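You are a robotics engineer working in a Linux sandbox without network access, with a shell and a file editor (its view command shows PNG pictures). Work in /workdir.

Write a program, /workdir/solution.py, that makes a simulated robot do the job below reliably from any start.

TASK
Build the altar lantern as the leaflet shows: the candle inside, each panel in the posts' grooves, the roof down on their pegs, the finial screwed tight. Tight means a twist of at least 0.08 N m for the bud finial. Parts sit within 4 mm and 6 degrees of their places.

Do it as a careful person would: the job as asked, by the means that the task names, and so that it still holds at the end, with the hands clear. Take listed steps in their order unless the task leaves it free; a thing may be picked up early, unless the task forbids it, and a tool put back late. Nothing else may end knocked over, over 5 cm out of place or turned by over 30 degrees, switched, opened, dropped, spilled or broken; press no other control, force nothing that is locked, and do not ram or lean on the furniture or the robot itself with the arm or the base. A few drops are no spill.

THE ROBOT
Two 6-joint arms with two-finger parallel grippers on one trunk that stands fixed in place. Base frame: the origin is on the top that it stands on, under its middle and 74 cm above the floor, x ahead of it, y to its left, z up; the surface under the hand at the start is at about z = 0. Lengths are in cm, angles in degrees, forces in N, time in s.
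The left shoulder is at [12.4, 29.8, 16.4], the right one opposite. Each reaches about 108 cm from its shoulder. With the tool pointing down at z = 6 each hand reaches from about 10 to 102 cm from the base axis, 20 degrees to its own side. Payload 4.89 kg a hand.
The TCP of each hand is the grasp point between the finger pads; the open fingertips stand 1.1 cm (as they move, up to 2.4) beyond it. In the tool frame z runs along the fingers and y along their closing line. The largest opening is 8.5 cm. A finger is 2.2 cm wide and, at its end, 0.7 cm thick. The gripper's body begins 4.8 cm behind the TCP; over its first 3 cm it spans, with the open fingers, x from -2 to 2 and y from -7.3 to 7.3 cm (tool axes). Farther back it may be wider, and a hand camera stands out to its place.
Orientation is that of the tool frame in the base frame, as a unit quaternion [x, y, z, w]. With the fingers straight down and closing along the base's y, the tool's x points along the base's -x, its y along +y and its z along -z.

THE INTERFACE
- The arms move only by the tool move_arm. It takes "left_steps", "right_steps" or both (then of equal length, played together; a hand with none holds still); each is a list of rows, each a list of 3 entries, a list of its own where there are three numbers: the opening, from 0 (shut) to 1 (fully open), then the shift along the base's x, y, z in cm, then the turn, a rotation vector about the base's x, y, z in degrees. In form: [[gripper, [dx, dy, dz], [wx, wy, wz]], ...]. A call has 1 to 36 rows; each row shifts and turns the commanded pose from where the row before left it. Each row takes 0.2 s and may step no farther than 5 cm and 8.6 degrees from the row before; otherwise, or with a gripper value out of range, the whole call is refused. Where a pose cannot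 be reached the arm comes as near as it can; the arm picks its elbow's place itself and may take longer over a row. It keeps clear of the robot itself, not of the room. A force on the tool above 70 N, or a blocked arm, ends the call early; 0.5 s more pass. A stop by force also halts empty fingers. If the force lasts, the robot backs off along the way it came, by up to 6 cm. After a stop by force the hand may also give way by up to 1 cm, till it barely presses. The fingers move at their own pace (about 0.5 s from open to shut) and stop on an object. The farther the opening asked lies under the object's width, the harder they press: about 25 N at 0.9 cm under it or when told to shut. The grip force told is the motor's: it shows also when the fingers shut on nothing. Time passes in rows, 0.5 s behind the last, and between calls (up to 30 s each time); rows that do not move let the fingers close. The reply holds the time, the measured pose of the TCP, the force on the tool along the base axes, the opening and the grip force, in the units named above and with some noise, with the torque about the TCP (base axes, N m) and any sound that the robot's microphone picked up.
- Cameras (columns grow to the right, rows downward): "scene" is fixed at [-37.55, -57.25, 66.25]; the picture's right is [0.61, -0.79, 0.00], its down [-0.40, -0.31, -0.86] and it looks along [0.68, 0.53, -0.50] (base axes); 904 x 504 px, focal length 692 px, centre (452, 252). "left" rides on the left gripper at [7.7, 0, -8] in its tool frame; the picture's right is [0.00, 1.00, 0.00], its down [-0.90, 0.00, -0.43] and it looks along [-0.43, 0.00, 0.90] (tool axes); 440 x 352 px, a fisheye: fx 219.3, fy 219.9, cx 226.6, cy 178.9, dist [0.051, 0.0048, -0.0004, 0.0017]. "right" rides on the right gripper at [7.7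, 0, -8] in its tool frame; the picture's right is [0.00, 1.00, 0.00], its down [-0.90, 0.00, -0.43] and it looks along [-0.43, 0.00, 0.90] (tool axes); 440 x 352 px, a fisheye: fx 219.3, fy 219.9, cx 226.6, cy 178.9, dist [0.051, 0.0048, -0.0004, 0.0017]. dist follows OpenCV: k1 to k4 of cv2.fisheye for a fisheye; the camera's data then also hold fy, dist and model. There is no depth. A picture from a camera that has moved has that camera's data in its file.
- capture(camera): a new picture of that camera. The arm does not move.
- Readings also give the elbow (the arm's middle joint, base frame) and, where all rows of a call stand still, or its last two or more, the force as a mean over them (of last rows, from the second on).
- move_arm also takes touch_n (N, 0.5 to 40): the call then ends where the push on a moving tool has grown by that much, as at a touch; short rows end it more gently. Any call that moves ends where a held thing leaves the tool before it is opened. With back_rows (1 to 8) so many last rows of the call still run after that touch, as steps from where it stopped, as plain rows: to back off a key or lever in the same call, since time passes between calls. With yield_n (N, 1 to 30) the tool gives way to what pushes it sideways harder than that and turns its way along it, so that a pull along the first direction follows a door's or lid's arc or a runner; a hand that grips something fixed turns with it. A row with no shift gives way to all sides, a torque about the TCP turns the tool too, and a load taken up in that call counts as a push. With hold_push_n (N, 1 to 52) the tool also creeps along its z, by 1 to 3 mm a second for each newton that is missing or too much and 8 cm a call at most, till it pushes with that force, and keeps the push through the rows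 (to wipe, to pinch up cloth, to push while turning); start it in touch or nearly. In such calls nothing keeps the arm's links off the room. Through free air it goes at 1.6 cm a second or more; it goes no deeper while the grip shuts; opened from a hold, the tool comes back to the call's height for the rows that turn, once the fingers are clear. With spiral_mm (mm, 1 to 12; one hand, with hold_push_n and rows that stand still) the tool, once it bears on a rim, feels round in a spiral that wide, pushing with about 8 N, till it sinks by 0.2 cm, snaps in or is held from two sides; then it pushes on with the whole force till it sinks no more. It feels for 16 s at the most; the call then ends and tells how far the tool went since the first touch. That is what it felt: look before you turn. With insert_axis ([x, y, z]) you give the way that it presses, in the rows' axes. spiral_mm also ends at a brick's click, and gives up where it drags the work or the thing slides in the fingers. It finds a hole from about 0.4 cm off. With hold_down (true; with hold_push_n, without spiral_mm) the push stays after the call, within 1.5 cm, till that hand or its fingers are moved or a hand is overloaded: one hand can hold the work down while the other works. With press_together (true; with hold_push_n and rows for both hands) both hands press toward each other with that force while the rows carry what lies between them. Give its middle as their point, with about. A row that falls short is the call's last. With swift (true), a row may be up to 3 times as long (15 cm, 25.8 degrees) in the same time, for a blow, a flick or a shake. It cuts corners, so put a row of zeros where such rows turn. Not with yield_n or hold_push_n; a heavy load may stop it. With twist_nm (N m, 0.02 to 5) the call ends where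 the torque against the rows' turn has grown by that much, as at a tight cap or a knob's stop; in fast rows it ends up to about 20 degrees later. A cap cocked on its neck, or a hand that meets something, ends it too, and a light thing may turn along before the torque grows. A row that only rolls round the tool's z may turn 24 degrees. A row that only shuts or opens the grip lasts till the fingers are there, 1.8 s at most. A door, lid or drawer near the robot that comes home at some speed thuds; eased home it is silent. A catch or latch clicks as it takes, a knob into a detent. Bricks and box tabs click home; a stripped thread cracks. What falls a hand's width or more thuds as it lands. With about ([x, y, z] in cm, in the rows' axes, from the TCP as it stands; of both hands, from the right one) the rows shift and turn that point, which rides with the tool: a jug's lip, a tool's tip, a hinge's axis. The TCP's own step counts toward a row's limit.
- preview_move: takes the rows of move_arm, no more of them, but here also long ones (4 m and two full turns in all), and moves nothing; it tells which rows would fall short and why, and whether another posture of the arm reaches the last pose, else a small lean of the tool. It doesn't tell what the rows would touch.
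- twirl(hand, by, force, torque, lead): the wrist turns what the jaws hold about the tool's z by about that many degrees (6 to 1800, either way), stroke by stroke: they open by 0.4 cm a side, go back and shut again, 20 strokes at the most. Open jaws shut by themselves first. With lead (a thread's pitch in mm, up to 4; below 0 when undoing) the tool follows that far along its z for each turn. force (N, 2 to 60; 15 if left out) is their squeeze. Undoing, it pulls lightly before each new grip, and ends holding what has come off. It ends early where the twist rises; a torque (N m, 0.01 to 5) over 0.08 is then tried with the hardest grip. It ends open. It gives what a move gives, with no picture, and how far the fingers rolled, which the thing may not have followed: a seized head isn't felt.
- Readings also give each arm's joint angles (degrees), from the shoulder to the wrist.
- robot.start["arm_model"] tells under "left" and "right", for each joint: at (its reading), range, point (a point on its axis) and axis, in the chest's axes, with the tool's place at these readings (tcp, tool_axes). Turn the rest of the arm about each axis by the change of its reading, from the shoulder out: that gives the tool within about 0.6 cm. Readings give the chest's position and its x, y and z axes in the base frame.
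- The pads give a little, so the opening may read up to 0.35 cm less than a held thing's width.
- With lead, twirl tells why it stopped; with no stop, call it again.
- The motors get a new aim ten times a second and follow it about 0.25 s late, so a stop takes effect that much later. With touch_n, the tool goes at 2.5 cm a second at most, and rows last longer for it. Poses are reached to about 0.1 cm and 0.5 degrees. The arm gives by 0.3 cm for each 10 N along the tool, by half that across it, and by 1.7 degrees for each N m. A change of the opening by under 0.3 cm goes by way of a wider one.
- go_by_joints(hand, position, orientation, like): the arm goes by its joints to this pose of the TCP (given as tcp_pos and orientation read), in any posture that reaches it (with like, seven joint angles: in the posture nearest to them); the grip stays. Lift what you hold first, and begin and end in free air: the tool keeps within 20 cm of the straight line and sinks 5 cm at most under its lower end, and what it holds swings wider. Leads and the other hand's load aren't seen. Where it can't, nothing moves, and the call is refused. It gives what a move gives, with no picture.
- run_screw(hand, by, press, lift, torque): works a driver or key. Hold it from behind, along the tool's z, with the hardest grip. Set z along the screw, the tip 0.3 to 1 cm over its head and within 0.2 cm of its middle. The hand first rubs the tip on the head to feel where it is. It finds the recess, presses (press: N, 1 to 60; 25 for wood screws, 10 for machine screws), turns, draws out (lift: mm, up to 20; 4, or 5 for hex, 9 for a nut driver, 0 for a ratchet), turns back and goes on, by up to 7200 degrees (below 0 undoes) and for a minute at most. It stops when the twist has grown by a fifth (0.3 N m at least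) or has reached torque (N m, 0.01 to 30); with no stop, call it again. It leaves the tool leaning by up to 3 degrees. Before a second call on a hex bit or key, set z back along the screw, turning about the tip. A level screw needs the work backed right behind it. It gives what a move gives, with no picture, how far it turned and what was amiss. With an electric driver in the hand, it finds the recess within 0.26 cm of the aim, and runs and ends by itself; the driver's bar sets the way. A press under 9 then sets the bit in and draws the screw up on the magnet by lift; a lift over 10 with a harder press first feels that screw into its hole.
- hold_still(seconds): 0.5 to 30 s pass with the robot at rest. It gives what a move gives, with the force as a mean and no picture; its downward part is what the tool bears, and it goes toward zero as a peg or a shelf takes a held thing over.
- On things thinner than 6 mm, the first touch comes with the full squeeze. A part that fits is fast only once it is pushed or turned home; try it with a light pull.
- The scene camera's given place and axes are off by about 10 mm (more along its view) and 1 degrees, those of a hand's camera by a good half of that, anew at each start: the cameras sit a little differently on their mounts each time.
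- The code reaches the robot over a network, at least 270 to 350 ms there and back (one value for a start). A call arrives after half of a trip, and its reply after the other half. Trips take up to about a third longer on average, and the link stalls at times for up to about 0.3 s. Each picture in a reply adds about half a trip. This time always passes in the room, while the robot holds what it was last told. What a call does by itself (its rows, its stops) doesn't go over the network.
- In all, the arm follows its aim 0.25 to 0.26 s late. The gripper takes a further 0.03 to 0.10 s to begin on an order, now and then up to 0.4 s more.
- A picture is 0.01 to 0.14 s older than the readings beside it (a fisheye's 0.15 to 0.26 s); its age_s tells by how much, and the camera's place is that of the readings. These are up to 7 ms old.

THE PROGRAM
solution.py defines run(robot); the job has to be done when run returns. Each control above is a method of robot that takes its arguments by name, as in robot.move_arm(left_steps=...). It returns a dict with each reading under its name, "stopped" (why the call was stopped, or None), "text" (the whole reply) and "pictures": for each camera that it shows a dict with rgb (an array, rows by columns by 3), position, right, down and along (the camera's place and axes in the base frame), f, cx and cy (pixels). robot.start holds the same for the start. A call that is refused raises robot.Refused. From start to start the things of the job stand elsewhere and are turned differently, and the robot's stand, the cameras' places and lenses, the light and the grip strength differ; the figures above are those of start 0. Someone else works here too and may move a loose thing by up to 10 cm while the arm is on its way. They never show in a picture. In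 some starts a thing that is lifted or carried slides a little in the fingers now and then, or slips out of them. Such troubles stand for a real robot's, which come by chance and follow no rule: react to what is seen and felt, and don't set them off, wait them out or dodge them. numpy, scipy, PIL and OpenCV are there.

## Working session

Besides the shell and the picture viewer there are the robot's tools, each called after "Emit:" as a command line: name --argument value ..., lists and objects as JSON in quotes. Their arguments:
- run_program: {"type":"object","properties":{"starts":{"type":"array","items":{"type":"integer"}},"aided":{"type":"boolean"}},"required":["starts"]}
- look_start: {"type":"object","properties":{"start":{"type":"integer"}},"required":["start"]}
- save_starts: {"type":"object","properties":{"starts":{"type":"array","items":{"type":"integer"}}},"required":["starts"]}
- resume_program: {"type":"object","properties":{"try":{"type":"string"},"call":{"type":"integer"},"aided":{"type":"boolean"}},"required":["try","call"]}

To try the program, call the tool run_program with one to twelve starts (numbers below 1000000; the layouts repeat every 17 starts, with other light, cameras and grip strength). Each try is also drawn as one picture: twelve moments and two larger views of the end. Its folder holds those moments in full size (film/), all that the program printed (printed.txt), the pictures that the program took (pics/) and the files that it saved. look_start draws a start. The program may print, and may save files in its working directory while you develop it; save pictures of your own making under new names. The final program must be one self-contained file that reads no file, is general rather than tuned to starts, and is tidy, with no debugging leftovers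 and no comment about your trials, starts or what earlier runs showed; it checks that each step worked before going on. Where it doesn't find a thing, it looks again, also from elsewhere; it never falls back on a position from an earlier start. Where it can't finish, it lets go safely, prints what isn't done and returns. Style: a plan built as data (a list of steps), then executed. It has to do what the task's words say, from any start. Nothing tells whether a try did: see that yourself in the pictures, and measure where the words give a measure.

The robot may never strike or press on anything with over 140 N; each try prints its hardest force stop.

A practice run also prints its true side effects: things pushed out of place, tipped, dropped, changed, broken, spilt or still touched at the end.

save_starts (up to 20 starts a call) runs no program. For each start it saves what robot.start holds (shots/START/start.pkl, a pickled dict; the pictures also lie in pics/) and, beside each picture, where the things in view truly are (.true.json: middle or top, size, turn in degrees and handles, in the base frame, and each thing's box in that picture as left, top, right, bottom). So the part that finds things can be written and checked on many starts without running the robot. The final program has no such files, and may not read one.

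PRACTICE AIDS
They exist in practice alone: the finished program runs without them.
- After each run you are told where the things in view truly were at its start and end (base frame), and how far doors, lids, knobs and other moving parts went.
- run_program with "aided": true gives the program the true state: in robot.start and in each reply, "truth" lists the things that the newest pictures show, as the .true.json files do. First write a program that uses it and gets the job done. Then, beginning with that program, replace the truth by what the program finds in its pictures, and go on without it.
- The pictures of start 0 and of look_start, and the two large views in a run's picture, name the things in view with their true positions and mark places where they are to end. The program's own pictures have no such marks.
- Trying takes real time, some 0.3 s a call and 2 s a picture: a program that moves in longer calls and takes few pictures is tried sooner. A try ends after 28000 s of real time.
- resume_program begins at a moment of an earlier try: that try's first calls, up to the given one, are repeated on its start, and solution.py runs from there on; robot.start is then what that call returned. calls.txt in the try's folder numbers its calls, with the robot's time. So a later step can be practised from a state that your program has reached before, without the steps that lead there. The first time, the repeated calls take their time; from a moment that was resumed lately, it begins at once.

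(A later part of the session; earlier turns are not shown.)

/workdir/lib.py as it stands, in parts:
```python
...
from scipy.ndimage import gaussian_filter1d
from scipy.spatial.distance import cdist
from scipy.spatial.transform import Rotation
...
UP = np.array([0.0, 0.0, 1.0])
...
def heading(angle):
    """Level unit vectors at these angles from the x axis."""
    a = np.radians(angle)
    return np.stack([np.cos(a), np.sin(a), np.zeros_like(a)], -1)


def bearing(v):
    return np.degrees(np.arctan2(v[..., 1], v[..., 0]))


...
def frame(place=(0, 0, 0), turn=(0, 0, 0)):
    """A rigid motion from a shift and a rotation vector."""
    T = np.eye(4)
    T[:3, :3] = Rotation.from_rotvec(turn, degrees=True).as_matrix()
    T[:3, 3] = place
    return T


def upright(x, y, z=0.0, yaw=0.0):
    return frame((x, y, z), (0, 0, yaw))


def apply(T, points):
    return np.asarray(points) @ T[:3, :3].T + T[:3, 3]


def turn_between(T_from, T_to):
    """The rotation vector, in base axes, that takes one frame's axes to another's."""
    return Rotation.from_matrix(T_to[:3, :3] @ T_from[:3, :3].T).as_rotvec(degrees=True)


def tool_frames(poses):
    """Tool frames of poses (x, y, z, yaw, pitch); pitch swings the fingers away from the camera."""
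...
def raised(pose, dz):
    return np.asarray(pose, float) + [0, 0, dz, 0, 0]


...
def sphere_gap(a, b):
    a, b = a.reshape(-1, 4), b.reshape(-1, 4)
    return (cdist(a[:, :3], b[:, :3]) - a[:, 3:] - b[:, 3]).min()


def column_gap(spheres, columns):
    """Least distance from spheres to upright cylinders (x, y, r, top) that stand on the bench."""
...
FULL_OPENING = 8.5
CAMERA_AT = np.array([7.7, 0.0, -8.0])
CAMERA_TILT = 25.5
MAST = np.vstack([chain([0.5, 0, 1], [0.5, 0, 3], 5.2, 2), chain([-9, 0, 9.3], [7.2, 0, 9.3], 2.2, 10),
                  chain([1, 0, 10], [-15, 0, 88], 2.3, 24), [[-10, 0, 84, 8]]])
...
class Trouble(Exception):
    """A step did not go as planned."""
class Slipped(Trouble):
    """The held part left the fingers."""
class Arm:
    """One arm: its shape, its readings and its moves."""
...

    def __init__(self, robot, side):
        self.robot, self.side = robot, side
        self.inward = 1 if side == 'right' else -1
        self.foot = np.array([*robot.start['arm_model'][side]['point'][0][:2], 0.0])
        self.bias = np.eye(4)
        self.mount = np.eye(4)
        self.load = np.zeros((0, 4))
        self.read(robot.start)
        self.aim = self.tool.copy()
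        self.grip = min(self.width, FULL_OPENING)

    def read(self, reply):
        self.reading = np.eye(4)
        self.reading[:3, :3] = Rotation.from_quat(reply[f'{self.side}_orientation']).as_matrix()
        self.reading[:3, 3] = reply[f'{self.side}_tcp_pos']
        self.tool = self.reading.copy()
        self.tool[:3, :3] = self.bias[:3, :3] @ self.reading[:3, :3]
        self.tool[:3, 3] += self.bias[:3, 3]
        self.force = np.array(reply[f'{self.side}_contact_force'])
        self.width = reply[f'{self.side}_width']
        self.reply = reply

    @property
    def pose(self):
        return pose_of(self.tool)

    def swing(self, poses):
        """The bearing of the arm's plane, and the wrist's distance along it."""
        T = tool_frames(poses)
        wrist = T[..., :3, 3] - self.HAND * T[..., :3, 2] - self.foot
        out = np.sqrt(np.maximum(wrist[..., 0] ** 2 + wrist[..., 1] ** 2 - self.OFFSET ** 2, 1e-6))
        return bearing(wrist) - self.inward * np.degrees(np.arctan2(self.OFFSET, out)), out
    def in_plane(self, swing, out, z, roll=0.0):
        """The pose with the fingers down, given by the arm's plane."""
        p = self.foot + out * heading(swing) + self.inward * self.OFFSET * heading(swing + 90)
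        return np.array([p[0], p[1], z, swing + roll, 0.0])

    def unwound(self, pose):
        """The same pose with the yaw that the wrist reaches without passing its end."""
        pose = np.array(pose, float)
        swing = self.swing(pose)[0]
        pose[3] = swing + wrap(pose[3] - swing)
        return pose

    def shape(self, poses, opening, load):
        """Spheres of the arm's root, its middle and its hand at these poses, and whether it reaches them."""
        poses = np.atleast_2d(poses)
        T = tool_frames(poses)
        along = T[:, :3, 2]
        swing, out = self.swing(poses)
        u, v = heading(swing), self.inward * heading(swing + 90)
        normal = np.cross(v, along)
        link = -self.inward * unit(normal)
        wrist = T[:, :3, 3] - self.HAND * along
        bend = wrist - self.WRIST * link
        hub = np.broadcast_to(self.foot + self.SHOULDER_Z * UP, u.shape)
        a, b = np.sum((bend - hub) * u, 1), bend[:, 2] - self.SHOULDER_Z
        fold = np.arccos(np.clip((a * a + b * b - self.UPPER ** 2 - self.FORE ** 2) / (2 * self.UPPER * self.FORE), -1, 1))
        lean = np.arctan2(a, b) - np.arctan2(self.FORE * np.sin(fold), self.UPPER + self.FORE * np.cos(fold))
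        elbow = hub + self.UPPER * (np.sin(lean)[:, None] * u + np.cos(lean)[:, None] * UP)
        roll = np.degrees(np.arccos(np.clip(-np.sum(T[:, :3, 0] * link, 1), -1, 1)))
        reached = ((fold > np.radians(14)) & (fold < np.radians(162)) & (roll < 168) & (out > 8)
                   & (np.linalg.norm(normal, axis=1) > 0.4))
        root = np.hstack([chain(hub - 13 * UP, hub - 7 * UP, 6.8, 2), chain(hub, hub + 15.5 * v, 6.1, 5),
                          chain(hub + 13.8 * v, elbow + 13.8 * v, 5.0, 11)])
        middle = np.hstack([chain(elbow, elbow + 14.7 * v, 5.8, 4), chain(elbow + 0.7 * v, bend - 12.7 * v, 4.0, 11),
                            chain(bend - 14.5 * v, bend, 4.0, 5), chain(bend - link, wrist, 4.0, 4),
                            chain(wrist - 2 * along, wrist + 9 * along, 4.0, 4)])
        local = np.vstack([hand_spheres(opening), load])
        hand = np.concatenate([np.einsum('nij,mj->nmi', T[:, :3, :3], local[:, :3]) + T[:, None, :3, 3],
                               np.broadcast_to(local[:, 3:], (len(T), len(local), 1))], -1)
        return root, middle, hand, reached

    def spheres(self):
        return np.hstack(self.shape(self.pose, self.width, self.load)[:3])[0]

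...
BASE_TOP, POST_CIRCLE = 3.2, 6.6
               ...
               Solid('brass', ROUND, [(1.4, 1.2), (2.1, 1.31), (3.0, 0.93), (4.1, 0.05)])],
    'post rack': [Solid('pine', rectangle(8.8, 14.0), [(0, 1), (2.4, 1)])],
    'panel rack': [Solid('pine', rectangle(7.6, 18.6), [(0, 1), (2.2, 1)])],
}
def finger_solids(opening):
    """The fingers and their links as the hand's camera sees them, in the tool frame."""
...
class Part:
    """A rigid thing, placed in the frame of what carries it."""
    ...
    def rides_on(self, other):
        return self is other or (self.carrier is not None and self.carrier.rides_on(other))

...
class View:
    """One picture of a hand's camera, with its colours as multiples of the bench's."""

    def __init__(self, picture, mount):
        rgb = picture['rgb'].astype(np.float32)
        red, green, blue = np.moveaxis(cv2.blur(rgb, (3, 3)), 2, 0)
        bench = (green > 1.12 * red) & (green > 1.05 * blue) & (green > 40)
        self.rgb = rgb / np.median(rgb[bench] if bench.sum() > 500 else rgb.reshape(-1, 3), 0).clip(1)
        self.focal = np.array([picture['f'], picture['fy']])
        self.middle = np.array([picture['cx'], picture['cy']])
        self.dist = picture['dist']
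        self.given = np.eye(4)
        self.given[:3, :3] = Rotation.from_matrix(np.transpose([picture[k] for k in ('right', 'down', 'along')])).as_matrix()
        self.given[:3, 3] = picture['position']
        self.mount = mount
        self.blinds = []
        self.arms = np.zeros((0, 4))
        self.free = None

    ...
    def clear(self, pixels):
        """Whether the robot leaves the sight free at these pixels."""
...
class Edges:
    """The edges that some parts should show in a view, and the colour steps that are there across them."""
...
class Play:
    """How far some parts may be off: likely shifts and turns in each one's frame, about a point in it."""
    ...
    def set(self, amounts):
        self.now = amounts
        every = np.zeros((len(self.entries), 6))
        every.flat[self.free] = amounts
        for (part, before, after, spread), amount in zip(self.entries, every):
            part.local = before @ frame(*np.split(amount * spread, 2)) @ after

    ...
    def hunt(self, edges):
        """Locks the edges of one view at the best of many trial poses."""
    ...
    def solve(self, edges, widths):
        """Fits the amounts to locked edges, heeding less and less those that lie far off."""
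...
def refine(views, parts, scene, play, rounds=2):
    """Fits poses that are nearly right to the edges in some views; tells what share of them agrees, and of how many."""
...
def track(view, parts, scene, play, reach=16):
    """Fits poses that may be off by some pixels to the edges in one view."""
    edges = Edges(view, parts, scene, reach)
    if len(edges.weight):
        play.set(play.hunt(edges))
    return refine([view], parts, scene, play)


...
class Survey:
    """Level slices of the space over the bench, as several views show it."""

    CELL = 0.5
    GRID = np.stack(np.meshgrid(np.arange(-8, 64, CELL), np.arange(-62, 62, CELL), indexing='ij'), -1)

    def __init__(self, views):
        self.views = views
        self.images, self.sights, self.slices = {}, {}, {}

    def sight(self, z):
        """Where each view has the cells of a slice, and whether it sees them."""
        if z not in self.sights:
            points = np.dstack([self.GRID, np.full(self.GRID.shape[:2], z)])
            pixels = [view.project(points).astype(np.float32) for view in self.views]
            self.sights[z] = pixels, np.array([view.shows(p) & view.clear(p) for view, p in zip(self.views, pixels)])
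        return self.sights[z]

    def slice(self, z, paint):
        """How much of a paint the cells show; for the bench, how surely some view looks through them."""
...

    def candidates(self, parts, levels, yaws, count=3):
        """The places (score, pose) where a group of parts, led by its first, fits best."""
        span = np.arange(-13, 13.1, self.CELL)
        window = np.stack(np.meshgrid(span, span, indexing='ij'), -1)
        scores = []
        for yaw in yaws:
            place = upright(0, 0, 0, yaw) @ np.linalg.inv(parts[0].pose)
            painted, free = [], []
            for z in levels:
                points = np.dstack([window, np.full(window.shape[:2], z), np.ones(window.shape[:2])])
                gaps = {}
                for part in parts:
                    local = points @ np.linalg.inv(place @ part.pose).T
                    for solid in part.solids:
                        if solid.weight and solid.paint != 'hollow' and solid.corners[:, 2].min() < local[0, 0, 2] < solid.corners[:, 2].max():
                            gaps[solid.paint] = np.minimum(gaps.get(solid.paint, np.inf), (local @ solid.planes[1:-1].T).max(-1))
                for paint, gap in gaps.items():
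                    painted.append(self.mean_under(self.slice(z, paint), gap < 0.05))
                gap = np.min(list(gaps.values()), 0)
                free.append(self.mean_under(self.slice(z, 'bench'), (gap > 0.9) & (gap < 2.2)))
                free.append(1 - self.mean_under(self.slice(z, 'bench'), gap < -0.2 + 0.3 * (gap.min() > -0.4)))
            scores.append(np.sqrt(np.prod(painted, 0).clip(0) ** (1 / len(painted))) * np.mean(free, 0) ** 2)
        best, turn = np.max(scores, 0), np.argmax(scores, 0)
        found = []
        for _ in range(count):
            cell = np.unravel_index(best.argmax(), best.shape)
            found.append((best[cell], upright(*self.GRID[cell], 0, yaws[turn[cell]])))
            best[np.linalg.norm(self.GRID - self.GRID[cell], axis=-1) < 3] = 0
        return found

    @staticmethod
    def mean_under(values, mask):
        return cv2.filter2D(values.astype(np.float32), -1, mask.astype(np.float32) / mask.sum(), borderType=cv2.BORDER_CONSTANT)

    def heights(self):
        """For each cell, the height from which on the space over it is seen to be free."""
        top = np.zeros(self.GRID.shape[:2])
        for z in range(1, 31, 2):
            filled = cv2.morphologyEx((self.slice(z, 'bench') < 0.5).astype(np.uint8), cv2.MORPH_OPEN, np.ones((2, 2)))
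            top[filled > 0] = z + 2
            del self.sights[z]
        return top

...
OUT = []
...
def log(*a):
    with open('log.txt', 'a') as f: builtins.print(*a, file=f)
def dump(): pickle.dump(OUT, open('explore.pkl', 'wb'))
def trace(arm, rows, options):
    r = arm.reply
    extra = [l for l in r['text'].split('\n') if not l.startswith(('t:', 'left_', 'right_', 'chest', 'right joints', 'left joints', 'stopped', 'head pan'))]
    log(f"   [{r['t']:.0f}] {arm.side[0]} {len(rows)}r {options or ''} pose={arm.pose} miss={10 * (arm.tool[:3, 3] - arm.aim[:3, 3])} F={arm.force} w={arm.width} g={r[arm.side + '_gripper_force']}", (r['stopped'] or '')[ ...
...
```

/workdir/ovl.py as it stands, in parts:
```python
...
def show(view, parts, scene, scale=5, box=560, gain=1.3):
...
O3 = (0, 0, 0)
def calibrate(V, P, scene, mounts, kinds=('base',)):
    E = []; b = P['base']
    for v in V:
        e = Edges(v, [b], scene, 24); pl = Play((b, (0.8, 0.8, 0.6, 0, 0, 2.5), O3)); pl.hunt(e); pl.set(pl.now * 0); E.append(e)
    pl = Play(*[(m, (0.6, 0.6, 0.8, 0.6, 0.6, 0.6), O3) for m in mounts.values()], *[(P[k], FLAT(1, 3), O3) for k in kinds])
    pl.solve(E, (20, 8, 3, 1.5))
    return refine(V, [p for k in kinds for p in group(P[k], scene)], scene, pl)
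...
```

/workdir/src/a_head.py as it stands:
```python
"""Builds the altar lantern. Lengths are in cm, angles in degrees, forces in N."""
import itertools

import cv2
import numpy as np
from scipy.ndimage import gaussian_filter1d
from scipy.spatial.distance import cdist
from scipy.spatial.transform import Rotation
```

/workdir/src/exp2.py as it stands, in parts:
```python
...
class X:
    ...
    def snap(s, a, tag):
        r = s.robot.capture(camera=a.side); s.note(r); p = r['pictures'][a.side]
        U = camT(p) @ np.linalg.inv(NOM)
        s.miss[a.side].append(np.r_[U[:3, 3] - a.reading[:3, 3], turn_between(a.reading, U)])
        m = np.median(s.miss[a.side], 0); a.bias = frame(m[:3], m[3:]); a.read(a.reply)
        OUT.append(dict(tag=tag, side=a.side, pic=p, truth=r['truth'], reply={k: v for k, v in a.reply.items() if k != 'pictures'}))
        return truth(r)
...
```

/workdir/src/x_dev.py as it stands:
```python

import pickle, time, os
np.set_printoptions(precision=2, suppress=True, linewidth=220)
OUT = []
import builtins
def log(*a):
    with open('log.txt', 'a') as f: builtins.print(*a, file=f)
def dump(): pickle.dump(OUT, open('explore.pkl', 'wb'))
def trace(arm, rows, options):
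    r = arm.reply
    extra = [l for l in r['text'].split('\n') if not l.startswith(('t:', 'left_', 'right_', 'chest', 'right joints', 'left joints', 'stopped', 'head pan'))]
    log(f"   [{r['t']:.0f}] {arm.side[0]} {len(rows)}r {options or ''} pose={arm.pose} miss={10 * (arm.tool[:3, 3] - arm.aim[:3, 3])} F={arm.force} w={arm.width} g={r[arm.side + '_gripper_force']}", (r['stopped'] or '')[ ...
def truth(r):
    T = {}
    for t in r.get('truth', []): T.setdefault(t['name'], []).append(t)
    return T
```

View /workdir/view/a.png

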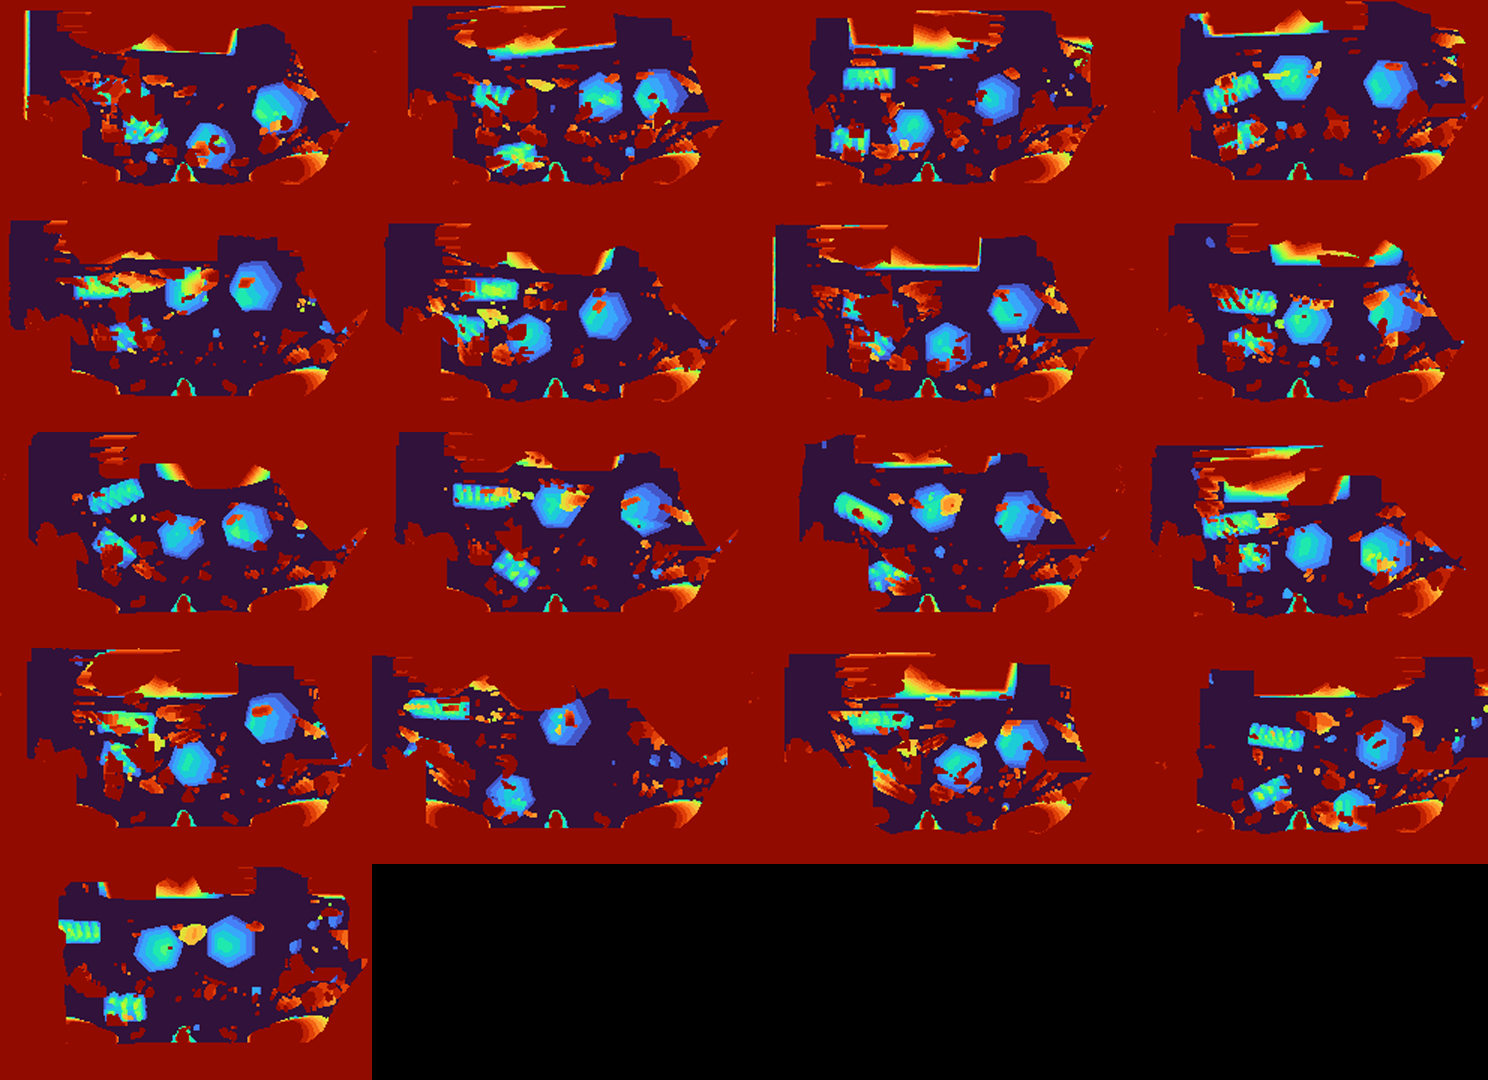

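```bash
cd /workdir && python3 - <<'EOF'
s = open('src/b_arm.py').read()
s = s.replace('''CAMERA_AT = np.array([7.7, 0.0, -8.0])
CAMERA_TILT = 25.5
''', '''CAMERA = frame((7.7, 0.0, -8.0), (0, -25.5, 0)) @ upright(0, 0, 0, 90)
STILL = (np.zeros(3), np.zeros(3))
''')
a = s.index("    def __init__(self, robot, side):"); b = s.index("    @property\n    def pose")
s = s[:a] + '''    def __init__(self, robot, side):
        self.robot, self.side = robot, side
        self.inward = 1 if side == 'right' else -1
        self.foot = np.array([*robot.start['arm_model'][side]['point'][0][:2], 0.0])
        self.hand, self.mount = Part('hand', np.eye(4), solids=[]), Part('mount', np.eye(4), solids=[])
        self.load = np.zeros((0, 4))
        self.read(robot.start)
        self.aim = self.tool.copy()
        self.grip = min(self.width, FULL_OPENING)

    def read(self, reply):
        turn = Rotation.from_quat(reply[f'{self.side}_orientation']).as_rotvec(degrees=True)
        self.hand.local = frame(reply[f'{self.side}_tcp_pos'], turn)
        self.force = np.array(reply[f'{self.side}_contact_force'])
        self.width = reply[f'{self.side}_width']
        self.reply = reply

    @property
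    def tool(self):
        return self.hand.local

''' + s[b:]
s = s.replace("(roll < 168)", "(roll < 172)")
a = s.index("    def spheres(self):")
s = s[:a] + '''    def spheres(self, pose):
        return np.hstack(self.shape(pose, self.width, self.load)[:3])[0]

    def clearance(self, poses, columns, spheres, opening, load):
        """How far the arm stays from these obstacles, and from where the robot would hold it off itself."""
        root, middle, hand, reached = self.shape(poses, opening, load)
        if not reached.all():
            return -100.0
        body = np.hstack([root, middle, hand])
        ends = np.hstack([middle[:, 12:], hand])
        own = np.linalg.norm(ends[:, :, None, :3] - root[:, None, :, :3], axis=-1) - ends[:, :, None, 3] - root[:, None, :, 3]
        return min(column_gap(body, columns), sphere_gap(body, spheres), own.min() - 3.0)

    def leg(self, start, goal, curved=False):
        """Poses a row apart from one pose to another: straight, or round the arm's foot."""
        t = np.linspace(0, 1, 50)[:, None]
        dense = start + (goal - start) * t
        if curved:
            ends = np.array([start[:3], goal[:3]]) - self.foot
            angle, radius = bearing(ends), np.hypot(ends[:, 0], ends[:, 1])
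            dense[:, :2] = (self.foot + (radius[0] + np.diff(radius) * t) * heading(angle[0] + np.diff(angle) * t[:, 0]))[:, :2]
        steps = np.diff(dense, axis=0)
        rows = 49 * max(np.linalg.norm(steps[:, :3], axis=1).max() / 4.0, np.linalg.norm(steps[:, 3:], axis=1).max() / 7.5)
        at = np.linspace(0, 49, int(rows) + 2)
        return np.array([np.interp(at, np.arange(50), column) for column in dense.T]).T

    def route(self, start, goal, *scene):
        """The lowest clear way up, across and down between two poses, or else the clearest: (clearance, poses)."""
        start, goal = self.unwound(start), self.unwound(goal)
        ends = [self.clearance(pose, *scene) for pose in (start, goal)]
        best = (-100.0, None)
        for height in [0, *np.arange(min(start[2], goal[2]) + 3, 53, 3)] if min(ends) > -100 else []:
            a, b = raised(start, max(height - start[2], 0)), raised(goal, max(height - goal[2], 0))
            up, down = self.leg(start, a), self.leg(b, goal)
            shafts = min(self.clearance(poses, *scene) + max(1.8, 2.8 - end) for poses, end in zip((up, down), ends))
            for curved in (False, True):
                across = self.leg(a, b, curved)
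                room = min(self.clearance(across, *scene), shafts)
                if room > best[0] + 0.05:
                    best = (room, np.vstack([poses[1:] for poses in (up, across, down) if np.ptp(poses, axis=0).any()] or [goal]))
                if room >= 2.5:
                    return best
        return best

    def refuses(self, poses):
        """Whether the robot itself would stop short somewhere along these poses."""
        frames = [self.aim, *tool_frames(poses[np.linspace(0, len(poses) - 1, min(len(poses), 36)).round().astype(int)])]
        steps = [[self.grip / FULL_OPENING, (U[:3, 3] - T[:3, 3]).tolist(), turn_between(T, U).tolist()]
                 for T, U in zip(frames, frames[1:])]
        return 'fall short' in self.robot.preview_move(**{f'{self.side}_steps': steps})['text']

    def send(self, rows, **options):
        """Plays rows of (shift, turn) with the present grip; tells whether a touch ended them."""
        steps = [[self.grip / FULL_OPENING, shift.tolist(), turn.tolist()] for shift, turn in rows]
        self.read(self.robot.move_arm(**{f'{self.side}_steps': steps}, **options))
        for shift, turn in rows:
            self.aim[:3, :3] = frame(turn=turn)[:3, :3] @ self.aim[:3, :3]
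            self.aim[:3, 3] += shift
        trace(self, rows, options)
        stopped = self.reply['stopped'] or ''
        if 'touch_n' in options and 'as was asked' in stopped or 'hold_push_n' in options:
            self.aim[2, 3] = self.tool[2, 3]
        elif stopped or 'out of reach' in self.reply['text']:
            self.aim = self.tool.copy()
            if 'left the tool' in stopped:
                raise Slipped('it slipped out of the fingers')
            raise Trouble(f'the {self.side} arm was stopped: {stopped or "out of reach"}')
        return bool(stopped)

    def follow(self, poses):
        """Moves through free air along some poses, and comes to rest."""
        frames = [self.aim, *tool_frames(poses)]
        rows = []
        for T, U in zip(frames, frames[1:]):
            shift, turn = U[:3, 3] - T[:3, 3], turn_between(T, U)
            count = int(max(np.linalg.norm(shift) / 4.9, np.linalg.norm(turn) / 8.4)) + 1
            rows += [(shift / count, turn / count)] * count
        rows += [STILL] * 2
        for first in range(0, len(rows), 36):
            self.send(rows[first:first + 36])
        miss, twist = self.tool[:3, 3] - self.aim[:3, 3], turn_between(self.aim, self.tool)
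        self.aim[:3, 3] += np.where(np.abs(miss) > 0.2, 1.0, 0.3) * miss
        self.aim[:3, :3] = frame(turn=np.where(np.abs(twist) > 0.5, 1.0, 0.3) * twist)[:3, :3] @ self.aim[:3, :3]

    def settle(self, goal, reach=0.0, tolerance=0.04):
        """Brings the tool, and a point this far beyond it, to a nearby pose by small corrections."""
        wanted = tool_frames(goal)
        for _ in range(6):
            shift = apply(wanted, reach * UP) - apply(self.tool, reach * UP)
            turn = turn_between(self.tool, wanted)
            if np.hypot(*shift[:2]) < tolerance and abs(shift[2]) < 0.15 and np.abs(turn).max() < 0.35:
                return
            turn *= np.abs(turn) > 0.3
            shift -= np.cross(np.radians(turn), reach * self.tool[:3, 2])
            shift *= np.where(np.abs(shift) > 0.15, 1.0, [0.7, 0.7, 0.0])
            count = int(max(np.linalg.norm(shift), np.linalg.norm(turn) / 4)) + 1
            self.send([(shift / count, turn / count)] * count + [STILL])

    def lower(self, distance, step, touch):
        """Goes down by a distance or until a touch of this force; tells whether it touched."""
        count = min(int(distance / step) + 1, 36)
        return self.send([(-UP * distance / count, STILL[1])] * count, touch_n=touch)

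    def rise(self, distance, step=0.6):
        count = min(int(distance / step) + 1, 35)
        self.send([(UP * distance / count, STILL[1])] * count + [STILL])

    def push(self, force, seconds=1.2):
        self.send([STILL] * round(seconds / 0.2), hold_push_n=force)

    def set_grip(self, opening):
        self.grip = opening
        self.send([STILL] * 2)
'''
open('src/b_arm.py', 'w').write(s)

s = open('src/d_sight.py').read()
a = s.index("    def __init__(self, picture, mount):"); b = s.index("    @property\n    def pose")
s = s[:a] + '''    def __init__(self, picture, tool, mount, opening, arms):
        rgb = picture['rgb'].astype(np.float32)
        red, green, blue = np.moveaxis(cv2.blur(rgb, (3, 3)), 2, 0)
        bench = (green > 1.12 * red) & (green > 1.05 * blue) & (green > 40)
        self.rgb = rgb / np.median(rgb[bench] if bench.sum() > 500 else rgb.reshape(-1, 3), 0).clip(1)
        self.focal = np.array([picture['f'], picture['fy']])
        self.middle = np.array([picture['cx'], picture['cy']])
        self.dist = picture['dist']
        self.given, self.mount, self.arms = tool @ CAMERA, mount, arms
        self.blinds = [Part('fingers', tool, solids=finger_solids(opening))]
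        self.free = None

''' + s[b:]
open('src/d_sight.py', 'w').write(s)

s = open('src/e_survey.py').read()
s = s.replace('''    CELL = 0.5
    GRID = np.stack(np.meshgrid(np.arange(-8, 64, CELL), np.arange(-62, 62, CELL), indexing='ij'), -1)

    def __init__(self, views):
        self.views = views
''', '''    def __init__(self, views, cell):
        self.views, self.cell = views, cell
        self.grid = np.stack(np.meshgrid(np.arange(-12, 68, cell), np.arange(-66, 66, cell), indexing='ij'), -1)
''').replace('self.GRID', 'self.grid').replace('self.CELL', 'self.cell')
a = s.index("    def heights(self):")
s = s[:a] + '''    def clutter(self, known):
        """Columns (x, y, r, top) for whatever stands on the bench besides some known columns."""
        cells = self.grid.reshape(-1, 2)
        taken = ((cdist(cells, known[:, :2]) - known[:, 2]).min(1) < 1.5) | (cells[:, 0] < 2)
        top = np.zeros(self.grid.shape[:2], np.float32)
        standing = ~taken.reshape(top.shape)
        for z in range(1, 31, 2):
            filled = standing & (self.slice(z, 'bench') < 0.5) & (self.sight(z)[1].sum(0) >= 2)
            solid = cv2.erode(filled.astype(np.uint8), np.ones((2, 2)), anchor=(0, 0))
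            filled = cv2.dilate(solid, np.ones((2, 2)), anchor=(1, 1))
            top[filled > 0] = z + 2
            standing = (cv2.dilate(filled, np.ones((3, 3))) > 0) & ~taken.reshape(top.shape)
        outer = top > cv2.erode(top, np.ones((3, 3)))
        return np.c_[self.grid[outer], np.full(outer.sum(), 0.7 * self.cell), top[outer]]
'''
open('src/e_survey.py', 'w').write(s)

s = open('src/c_shapes.py').read()
s += '''

def outline(parts, cell=1.0):
    """A point for each cell of space that the edges of some parts pass through."""
    points = np.vstack([np.zeros((0, 3))] + [apply(part.pose, solid.marks[:, 0]) for part in parts for solid in part.solids])
    points = points[np.argsort(-points[:, 2])]
    return points[np.unique(np.floor(points / cell), axis=0, return_index=True)[1]]


def columns_of(parts):
    """Upright cylinders (x, y, r, top) that cover the edges of some parts."""
    points = outline(parts)
    points = points[np.argsort(-points[:, 2])]
    points = points[np.unique(np.floor(points[:, :2]), axis=0, return_index=True)[1]]
    return np.c_[points[:, :2], np.full(len(points), 0.4), points[:, 2]]
'''
open('src/c_shapes.py', 'w').write(s)
EOF
cat > src/f_bench.py <<'EOF'


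# ---------------------------------------------------------------- the bench

# For each thing: the slices in which it is looked for, and the turn after which it looks the same from afar.
SEARCHES = {'base': ((2,), 60), 'roof': ((2,), 60), 'post rack': ((2, 5, 10), 180), 'panel rack': ((2, 5, 10), 180),
            'candle': ((2, 4), 0), 'finial': ((1.2, 2), 0)}
SLOTS = {'post': [(x, y, 0.5) for y in (-4.5, 0, 4.5) for x in (2.3, -2.3)],
         'panel': [(0, y, 0.4) for y in (-7.5, -4.5, -1.5, 1.5, 4.5, 7.5)]}
STATIONS = [(15, 45), (40, 45), (40, 15), (15, 15)]
ORIGIN = (0, 0, 0)
NO_LOAD = np.zeros((0, 4))


def flat(shift, turn):
    """The play of a thing that stands on the bench."""
    return shift, shift, 0, 0, 0, turn


class Bench:
    """What the robot knows of its bench: where things are, and how its arms get about."""

    def __init__(self, robot):
        self.robot = robot
        self.arms = [Arm(robot, side) for side in ('right', 'left')]
        self.things = {kind: Part(kind, np.eye(4)) for kind in SEARCHES}
        self.parts = [*self.things.values()]
        self.parts += [Part(kind, frame(slot), self.things[f'{kind} rack']) for kind in SLOTS for slot in SLOTS[kind]]
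        self.missing = [*self.things.values()]
        self.clutter = np.zeros((0, 4))
        self.leans = []

    def other(self, arm):
        return self.arms[arm is self.arms[0]]

    def group(self, root):
        return [part for part in self.parts if part.rides_on(root)]

    def scene(self, *left_out):
        """The parts whose places are known, without those on some roots."""
        return [part for part in self.parts if not any(part.rides_on(root) for root in [*left_out, *self.missing])]

    def columns(self, *left_out):
        return np.vstack([self.clutter, columns_of(self.scene(*left_out, *[arm.hand for arm in self.arms]))])

    # Getting about.

    def surroundings(self, arm):
        other = self.other(arm)
        return self.columns(), np.vstack([MAST, other.spheres(other.pose)]), max(arm.width, arm.grip), arm.load

    def sweep(self, arm, swing):
        """The poses by which the tucked arm swings toward a bearing, as far as they are clear."""
        start = float(arm.swing(arm.pose)[0])
        poses = [arm.in_plane(angle, 27, 52) for angle in np.linspace(start, swing, int(abs(swing - start) / 6) + 2)]
        scene = self.columns(), MAST, arm.width, arm.load
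        return [poses[0], *itertools.takewhile(lambda pose: arm.clearance(pose, *scene) > 0.8, poses[1:])]

    def parking(self, arm):
        return self.sweep(arm, arm.inward * 110)

    def make_way(self, arm):
        """Parks the other arm behind the trunk."""
        other = self.other(arm)
        poses = self.parking(other)
        if np.linalg.norm(poses[-1][:3] - other.pose[:3]) > 2:
            self.travel(other, poses[0])
            other.follow(poses)

    def way(self, arm, goal):
        """The best way to a pose, from the parking place too: (clearance, poses)."""
        lead = [arm.pose]
        if arm.inward * arm.swing(arm.pose)[0] > 80 and arm.pose[2] > 50:
            lead = self.sweep(arm, arm.inward * np.clip(arm.inward * arm.swing(goal)[0], 0, 60))
        room, poses = arm.route(lead[-1], goal, *self.surroundings(arm))
        return room, poses if poses is None else np.vstack([*lead[1:], poses])

    def travel(self, arm, goal):
        room, poses = self.way(arm, goal)
        log('travel', arm.side, np.array(goal), 'room %.1f' % room)
        if room < 0.5:
            raise Trouble(f'the {arm.side} arm has no clear way')
        arm.follow(poses)

    # Looking.

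    def look(self, arm):
        """Takes a picture; the camera's given axes are finer than the arm's reading, but lean by a steady amount."""
        picture = self.robot.capture(camera=arm.side)['pictures'][arm.side]
        tool = arm.tool.copy()
        axes = Rotation.from_matrix(np.transpose([picture[name] for name in ('right', 'down', 'along')]))
        tool[:3, :3] = axes.as_matrix() @ CAMERA[:3, :3].T
        self.leans.append(turn_between(tool, arm.tool))
        tool[:3, :3] = frame(turn=np.median(self.leans, 0))[:3, :3] @ tool[:3, :3]
        arm.hand.local = tool
        root, middle, _, _ = arm.shape(arm.pose, arm.width, NO_LOAD)
        other = self.other(arm)
        view = View(picture, tool, arm.mount, arm.width, np.vstack([MAST, root[0], middle[0, :-8], other.spheres(other.pose)]))
        keep(self, arm, view, picture)
        return view

    def look_at(self, arm, target, distance, yaws, aside=0.0):
        """A view of a point from the first of these sides that can be reached, or None."""
        for yaw in yaws:
            camera = tool_frames([0, 0, 0, yaw, 0]) @ CAMERA
            goal = np.array([*(target - apply(camera, (aside, 0, distance))), yaw, 0])
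            room, poses = self.way(arm, goal)
            if room > 1.5 and not arm.refuses(poses):
                arm.follow(poses)
                return self.look(arm)
        return None

    def look_round(self, arm, points, distance):
        """Views of some points, each from another side."""
        views = [self.look_at(arm, np.array([x, y, 0]), distance, arm.inward * (140 * index + np.array([0, 60, -60, 120])))
                 for index, (x, y) in enumerate(points)]
        return [view for view in views if view]

    def fit(self, thing, views):
        """Fits a roughly placed thing to the views that show it best; tells what share of its edges agrees."""
        group, scene = self.group(thing), self.scene() + self.group(thing)
        shown = [Edges(view, group, scene, 1).weight.sum() for view in views]
        best = [views[index] for index in np.argsort(shown)[::-1][:4]]
        turn = 5 if SEARCHES[thing.kind][1] else 0
        track(best[0], group, scene, Play((thing, flat(0.7, turn), ORIGIN)))
        return refine(best, group, scene, Play((thing, flat(0.5, turn), ORIGIN)))[0]

    def find(self, views):
        """Places those missing things that the views show."""
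        survey = Survey(views, 0.5)
        for thing in [*self.missing]:
            levels, period = SEARCHES[thing.kind]
            trials = []
            for score, pose in survey.candidates(self.group(thing), levels, np.arange(0, max(period, 1), 6) - period / 2,
                                                 columns_of(self.scene())):
                for flip in (0, 180) if thing.kind == 'post rack' else (0,):
                    thing.local = pose @ upright(0, 0, 0, flip)
                    trials.append((score, self.fit(thing, views), thing.local))
            log('find', thing.kind, [(round(float(a), 2), round(float(b), 2), np.r_[c[:2, 3], bearing(c[:3, 0])]) for a, b, c in trials])
            trials = [trial for trial in trials if trial[1] > 0.55]
            if trials:
                thing.local = max(trials, key=lambda trial: trial[0] * trial[1])[2]
                self.missing.remove(thing)

    def map_clutter(self, views):
        robot = [[*arm.foot[:2], 11, 0] for arm in self.arms] + [[1, 0, 9, 0]]
        self.clutter = Survey(views, 1.0).clutter(np.vstack([robot, columns_of(self.scene())]))

    def calibrate(self, arm):
        """Learns how an arm's camera sits on its mount from views of the base; returns them."""
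        base = self.things['base']
        top = apply(base.pose, BASE_TOP * UP)
        swing = arm.swing([*top, 0, 0])[0]
        views = [self.look_at(arm, top, distance, swing + roll + np.array([0, 20, -20, 40, -40]), aside)
                 for roll, distance, aside in ((-150, 25, 0), (-90, 32, 9), (-30, 25, 0), (30, 32, -9), (90, 25, 0), (150, 32, 9))]
        views = [view for view in views if view]
        scene, edges = self.scene(), []
        for view in views:
            edges.append(Edges(view, [base], scene, 24))
            play = Play((base, (0.8, 0.8, 0.6, 0, 0, 2.5), ORIGIN))
            play.hunt(edges[-1])
            play.set(0 * play.now)
        if len(views) >= 3:
            play = Play((arm.mount, (0.6, 0.6, 0.8, 0.6, 0.6, 0.6), ORIGIN), (base, flat(1, 3), ORIGIN))
            play.solve(edges, (20, 8, 3, 1.5))
            q = refine(views, [base], scene, play)
            log('calibrate', arm.side, len(views), q, play.now, np.r_[base.pose[:2, 3], bearing(base.pose[:3, 0])])
            if q[0] > 0.8:
                return views
        raise Trouble(f'the {arm.side} camera could not be set by the base')

    def explore(self):
        """Finds the kit and whatever else stands about, and sets both cameras."""
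        views = []
        for arm in self.arms:
            swing = float(arm.swing(arm.pose)[0])
            arm.follow([raised(arm.pose, 38 - arm.pose[2])])
            for roll, out in ((-135, 45), (-45, 52), (45, 35), (135, 42)):
                arm.follow(arm.leg(arm.unwound(arm.pose), arm.in_plane(swing, out, 44, arm.inward * roll)))
                views.append(self.look(arm))
        for arm in self.arms:
            self.find(views)
            self.map_clutter(views)
            self.make_way(arm)
            views += self.look_round(arm, [(x, -arm.inward * y) for x, y in STATIONS], 55)
            if self.things['base'] in self.missing:
                self.find(views)
            views += self.calibrate(arm)
        self.missing = [*self.things.values()]
        self.find(views)
        self.map_clutter(views)
EOF
python3 - <<'EOF'
s = open('/workdir/src/e_survey.py').read()
s = s.replace('''    def candidates(self, parts, levels, yaws, count=3):
        """The places (score, pose) where a group of parts, led by its first, fits best."""''', '''    def candidates(self, parts, levels, yaws, taken):
        """The places (score, pose) off some columns where a group of parts, led by its first, fits best."""''')
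a = s.index("        found = []\n"); b = s.index("    @staticmethod")
s = s[:a] + '''        if len(taken):
            best *= (cKDTree(taken[:, :2]).query(self.grid)[0] > 1.5)
        found = []
        while len(found) < 3 and best.max() > max([0.2] + [0.8 * score for score, _ in found]):
            cell = np.unravel_index(best.argmax(), best.shape)
            found.append((best[cell], upright(*self.grid[cell], 0, yaws[turn[cell]])))
            best[np.linalg.norm(self.grid - self.grid[cell], axis=-1) < 5] = 0
        return found

''' + s[b:]
s = s.replace("((cdist(cells, known[:, :2]) - known[:, 2]).min(1) < 1.5)", "((cdist(cells, known[:, :2]) - known[:, 2]).min(1) < 1.5)")
open('/workdir/src/e_survey.py', 'w').write(s)
s = open('/workdir/src/a_head.py').read()
s = s.replace("from scipy.spatial.distance", "from scipy.spatial import cKDTree\nfrom scipy.spatial.distance")
open('/workdir/src/a_head.py', 'w').write(s)
s = open('/workdir/src/x_dev.py').read()
s += '''
def keep(bench, arm, view, picture):
    view.raw = picture['rgb']; view.index = len(OUT)
    log(f'   look #{len(OUT)}')
    OUT.append(dict(side=arm.side, pic=picture, tool=arm.tool.copy(), width=arm.width, arms=view.arms, mount=arm.mount.local.copy(),
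                    truth=arm.reply.get('truth'), clutter=bench.clutter, missing=[p.kind for p in bench.missing],
                    parts=[(p.kind, p.local.copy(), None if p.carrier is None else bench.parts.index(p.carrier) if p.carrier in bench.parts else 'hand') for p in bench.parts]))
'''
open('/workdir/src/x_dev.py', 'w').write(s)
EOF
cat > src/exp3.py <<'EOF'

def run(robot):
    b = Bench(robot); t0 = time.process_time()
    try:
        b.explore()
        log('FOUND', [p.kind for p in b.missing], {k: np.r_[p.pose[:2, 3], bearing(p.pose[:3, 0])] for k, p in b.things.items()}, 'cpu %.0f' % (time.process_time() - t0))
        b.look(b.arms[1])
    except Exception as e:
        import traceback; log('CRASH', traceback.format_exc())
    finally: dump()
EOF
./build.sh src/exp3.py; python3 -c "
from lib import *
print(CAMERA)"
```

```text
[[ 0.   -0.9  -0.43  7.7 ]
 [ 1.    0.    0.    0.  ]
 [ 0.   -0.43  0.9  -8.  ]
 [ 0.    0.    0.    1.  ]]
```

Emit:
run_program --starts '[255,268,270]' --aided true

```text
start 255: the program ran to its end; ended at 147 s after 51 calls; force stops 0; side effects: none; picture: runs/017_start255/film.png
truly, at the start (base frame, cm): lantern base middle [14.9, -9.1, 2.0], turned -95.0 degrees; lantern post middle [17.9, 18.2, 7.0], turned 0.0 degrees; pierced panel middle [32.4, 29.3, 5.4], turned 2.0 degrees; lantern post middle [22.5, 18.2, 7.0], turned 0.0 degrees; pierced panel middle [32.5, 26.3, 5.4], turned 2.0 degrees; lantern post middle [17.9, 13.7, 7.0], turned 0.0 degrees; pierced panel middle [32.7, 23.3, 5.4], turned 2.0 degrees; lantern post middle [22.5, 13.7, 7.0], turned 0.0 degrees; pierced panel middle [32.8, 20.3, 5.4], turned 2.0 degrees; lantern post middle [17.9, 9.2, 7.0], turned 0.0 degrees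; pierced panel middle [32.9, 17.3, 5.4], turned 2.0 degrees; lantern post middle [22.5, 9.2, 7.0], turned 0.0 degrees; pierced panel middle [33.0, 14.3, 5.4], turned 2.0 degrees; lantern roof middle [27.1, -31.6, 3.2], turned -78.0 degrees; bud finial middle [32.6, -4.1, 2.1], turned 143.0 degrees; lantern leaflet middle [55.9, 3.2, 13.3], turned -93.0 degrees
truly, at the end (base frame, cm): lantern base middle [14.9, -9.1, 2.0], turned -95.0 degrees; battery candle middle [10.8, 10.6, 3.1], turned -156.0 degrees; lantern post middle [17.9, 18.2, 7.0], turned 0.0 degrees; pierced panel middle [32.4, 29.3, 5.4], turned 2.0 degrees; lantern post middle [22.5, 18.2, 7.0], turned 0.0 degrees; pierced panel middle [32.5, 26.3, 5.4], turned 2.0 degrees; lantern post middle [17.9, 13.7, 7.0], turned 0.0 degrees; pierced panel middle [32.7, 23.3, 5.4], turned 2.0 degrees; lantern post middle [22.5, 13.7, 7.0], turned 0.0 degrees; pierced panel middle [32.8, 20.3, 5.4], turned 2.0 degrees; lantern post middle [17.9, 9.2, 7.0], turned 0.0 degrees; pierced panel middle [32.9, 17.3, 5.4], turned 2.0 degrees; lantern post middle [22.5, 9.2, 7.0], turned 0.0 degrees; pierced panel middle [33.0, 14.3, 5.4], turned 2.0 degrees; lantern roof middle [27.1, -31.6, 3.2], turned -78.0 degrees; bud finial middle [32.6, -4.1, 2.1], turned 143.0 degrees

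start 268: the program ran to its end; ended at 274 s after 82 calls; force stops 0; side effects: none; picture: runs/017_start268/film.png
truly, at the start (base frame, cm): lantern base middle [13.8, 14.8, 2.0], turned -105.0 degrees; battery candle middle [46.8, 13.8, 3.1], turned 22.0 degrees; lantern post middle [27.6, 47.2, 7.0], turned -15.0 degrees; pierced panel middle [43.3, 45.9, 5.4], turned -1.0 degrees; lantern post middle [32.0, 46.0, 7.0], turned -15.0 degrees; pierced panel middle [43.3, 42.9, 5.4], turned -1.0 degrees; lantern post middle [26.4, 42.8, 7.0], turned -15.0 degrees; pierced panel middle [43.2, 39.9, 5.4], turned -1.0 degrees; lantern post middle [30.9, 41.6, 7.0], turned -15.0 degrees; pierced panel middle [43.1, 36.9, 5.4], turned -1.0 degrees; lantern post middle [25.3, 38.5, 7.0], turned -15.0 degrees; pierced panel middle [43.1, 33.9, 5.4], turned -1.0 degrees; lantern post middle [29.7, 37.3, 7.0], turned -15.0 degrees; pierced panel middle [43.0, 30.9, 5.4], turned -1.0 degrees; lantern roof middle [38.7, -3.2, 3.2], turned 24.0 degrees; bud finial middle [25.1, -19.2, 2.1], turned 60.0 degrees
truly, at the end (base frame, cm): lantern base middle [13.8, 14.8, 2.0], turned -105.0 degrees; battery candle middle [46.8, 13.8, 3.1], turned 22.0 degrees; lantern post middle [27.6, 47.2, 7.0], turned -15.0 degrees; pierced panel middle [43.3, 45.9, 5.4], turned -1.0 degrees; lantern post middle [32.0, 46.0, 7.0], turned -15.0 degrees; pierced panel middle [43.3, 42.9, 5.4], turned -1.0 degrees; lantern post middle [26.4, 42.8, 7.0], turned -15.0 degrees; pierced panel middle [43.2, 39.9, 5.4], turned -1.0 degrees; lantern post middle [30.9, 41.6, 7.0], turned -15.0 degrees; pierced panel middle [43.1, 36.9, 5.4], turned -1.0 degrees;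 lantern post middle [25.3, 38.5, 7.0], turned -15.0 degrees; pierced panel middle [43.1, 33.9, 5.4], turned -1.0 degrees; lantern post middle [29.7, 37.3, 7.0], turned -15.0 degrees; pierced panel middle [43.0, 30.9, 5.4], turned -1.0 degrees; lantern roof middle [38.7, -3.2, 3.2], turned 24.0 degrees; bud finial middle [25.1, -19.2, 2.1], turned 60.0 degrees

start 270: the program ran to its end; ended at 238 s after 82 calls; force stops 0; side effects: none; picture: runs/017_start270/film.png
truly, at the start (base frame, cm): lantern base middle [8.2, -17.8, 2.0], turned 120.0 degrees; battery candle middle [33.0, -10.7, 3.1], turned 168.0 degrees; lantern post middle [10.7, 12.9, 7.0], turned 27.0 degrees; pierced panel middle [34.1, 15.2, 5.4], turned -8.0 degrees; lantern post middle [14.8, 15.0, 7.0], turned 27.0 degrees; pierced panel middle [33.6, 12.2, 5.4], turned -8.0 degrees; lantern post middle [12.8, 8.9, 7.0], turned 27.0 degrees; pierced panel middle [33.2, 9.3, 5.4], turned -8.0 degrees; lantern post middle [16.9, 11.0, 7.0], turned 27.0 degrees; pierced panel middle [32.7, 6.3, 5.4], turned -8.0 degrees; lantern post middle [14.8, 4.9, 7.0], turned 27.0 degrees; pierced panel middle [32.3, 3.3, 5.4], turned -8.0 degrees; lantern post middle [18.9, 7.0, 7.0], turned 27.0 degrees; pierced panel middle [31.9, 0.4, 5.4], turned -8.0 degrees; lantern roof middle [30.7, -27.6, 3.2], turned -5.0 degrees; bud finial middle [21.0, -42.5, 2.1], turned 76.0 degrees
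truly, at the end (base frame, cm): lantern base middle [8.2, -17.8, 2.0], turned 120.0 degrees; battery candle middle [33.0, -10.7, 3.1], turned 168.0 degrees; lantern post middle [10.7, 12.9, 7.0], turned 27.0 degrees; pierced panel middle [34.1, 15.2, 5.4], turned -8.0 degrees; lantern post middle [14.8, 15.0, 7.0], turned 27.0 degrees; pierced panel middle [33.6, 12.2, 5.4], turned -8.0 degrees; lantern post middle [12.8, 8.9, 7.0], turned 27.0 degrees; pierced panel middle [33.2, 9.3, 5.4], turned -8.0 degrees; lantern post middle [16.9, 11.0, 7.0], turned 27.0 degrees; pierced panel middle [32.7, 6.3, 5.4], turned -8.0 degrees; lantern post middle [14.8, 4.9, 7.0], turned 27.0 degrees; pierced panel middle [32.3, 3.3, 5.4], turned -8.0 degrees; lantern post middle [18.9, 7.0, 7.0], turned 27.0 degrees; pierced panel middle [31.9, 0.4, 5.4], turned -8.0 degrees; lantern roof middle [30.7, -27.6, 3.2], turned -5.0 degrees; bud finial middle [21.0, -42.5, 2.1], turned 76.0 degrees
```

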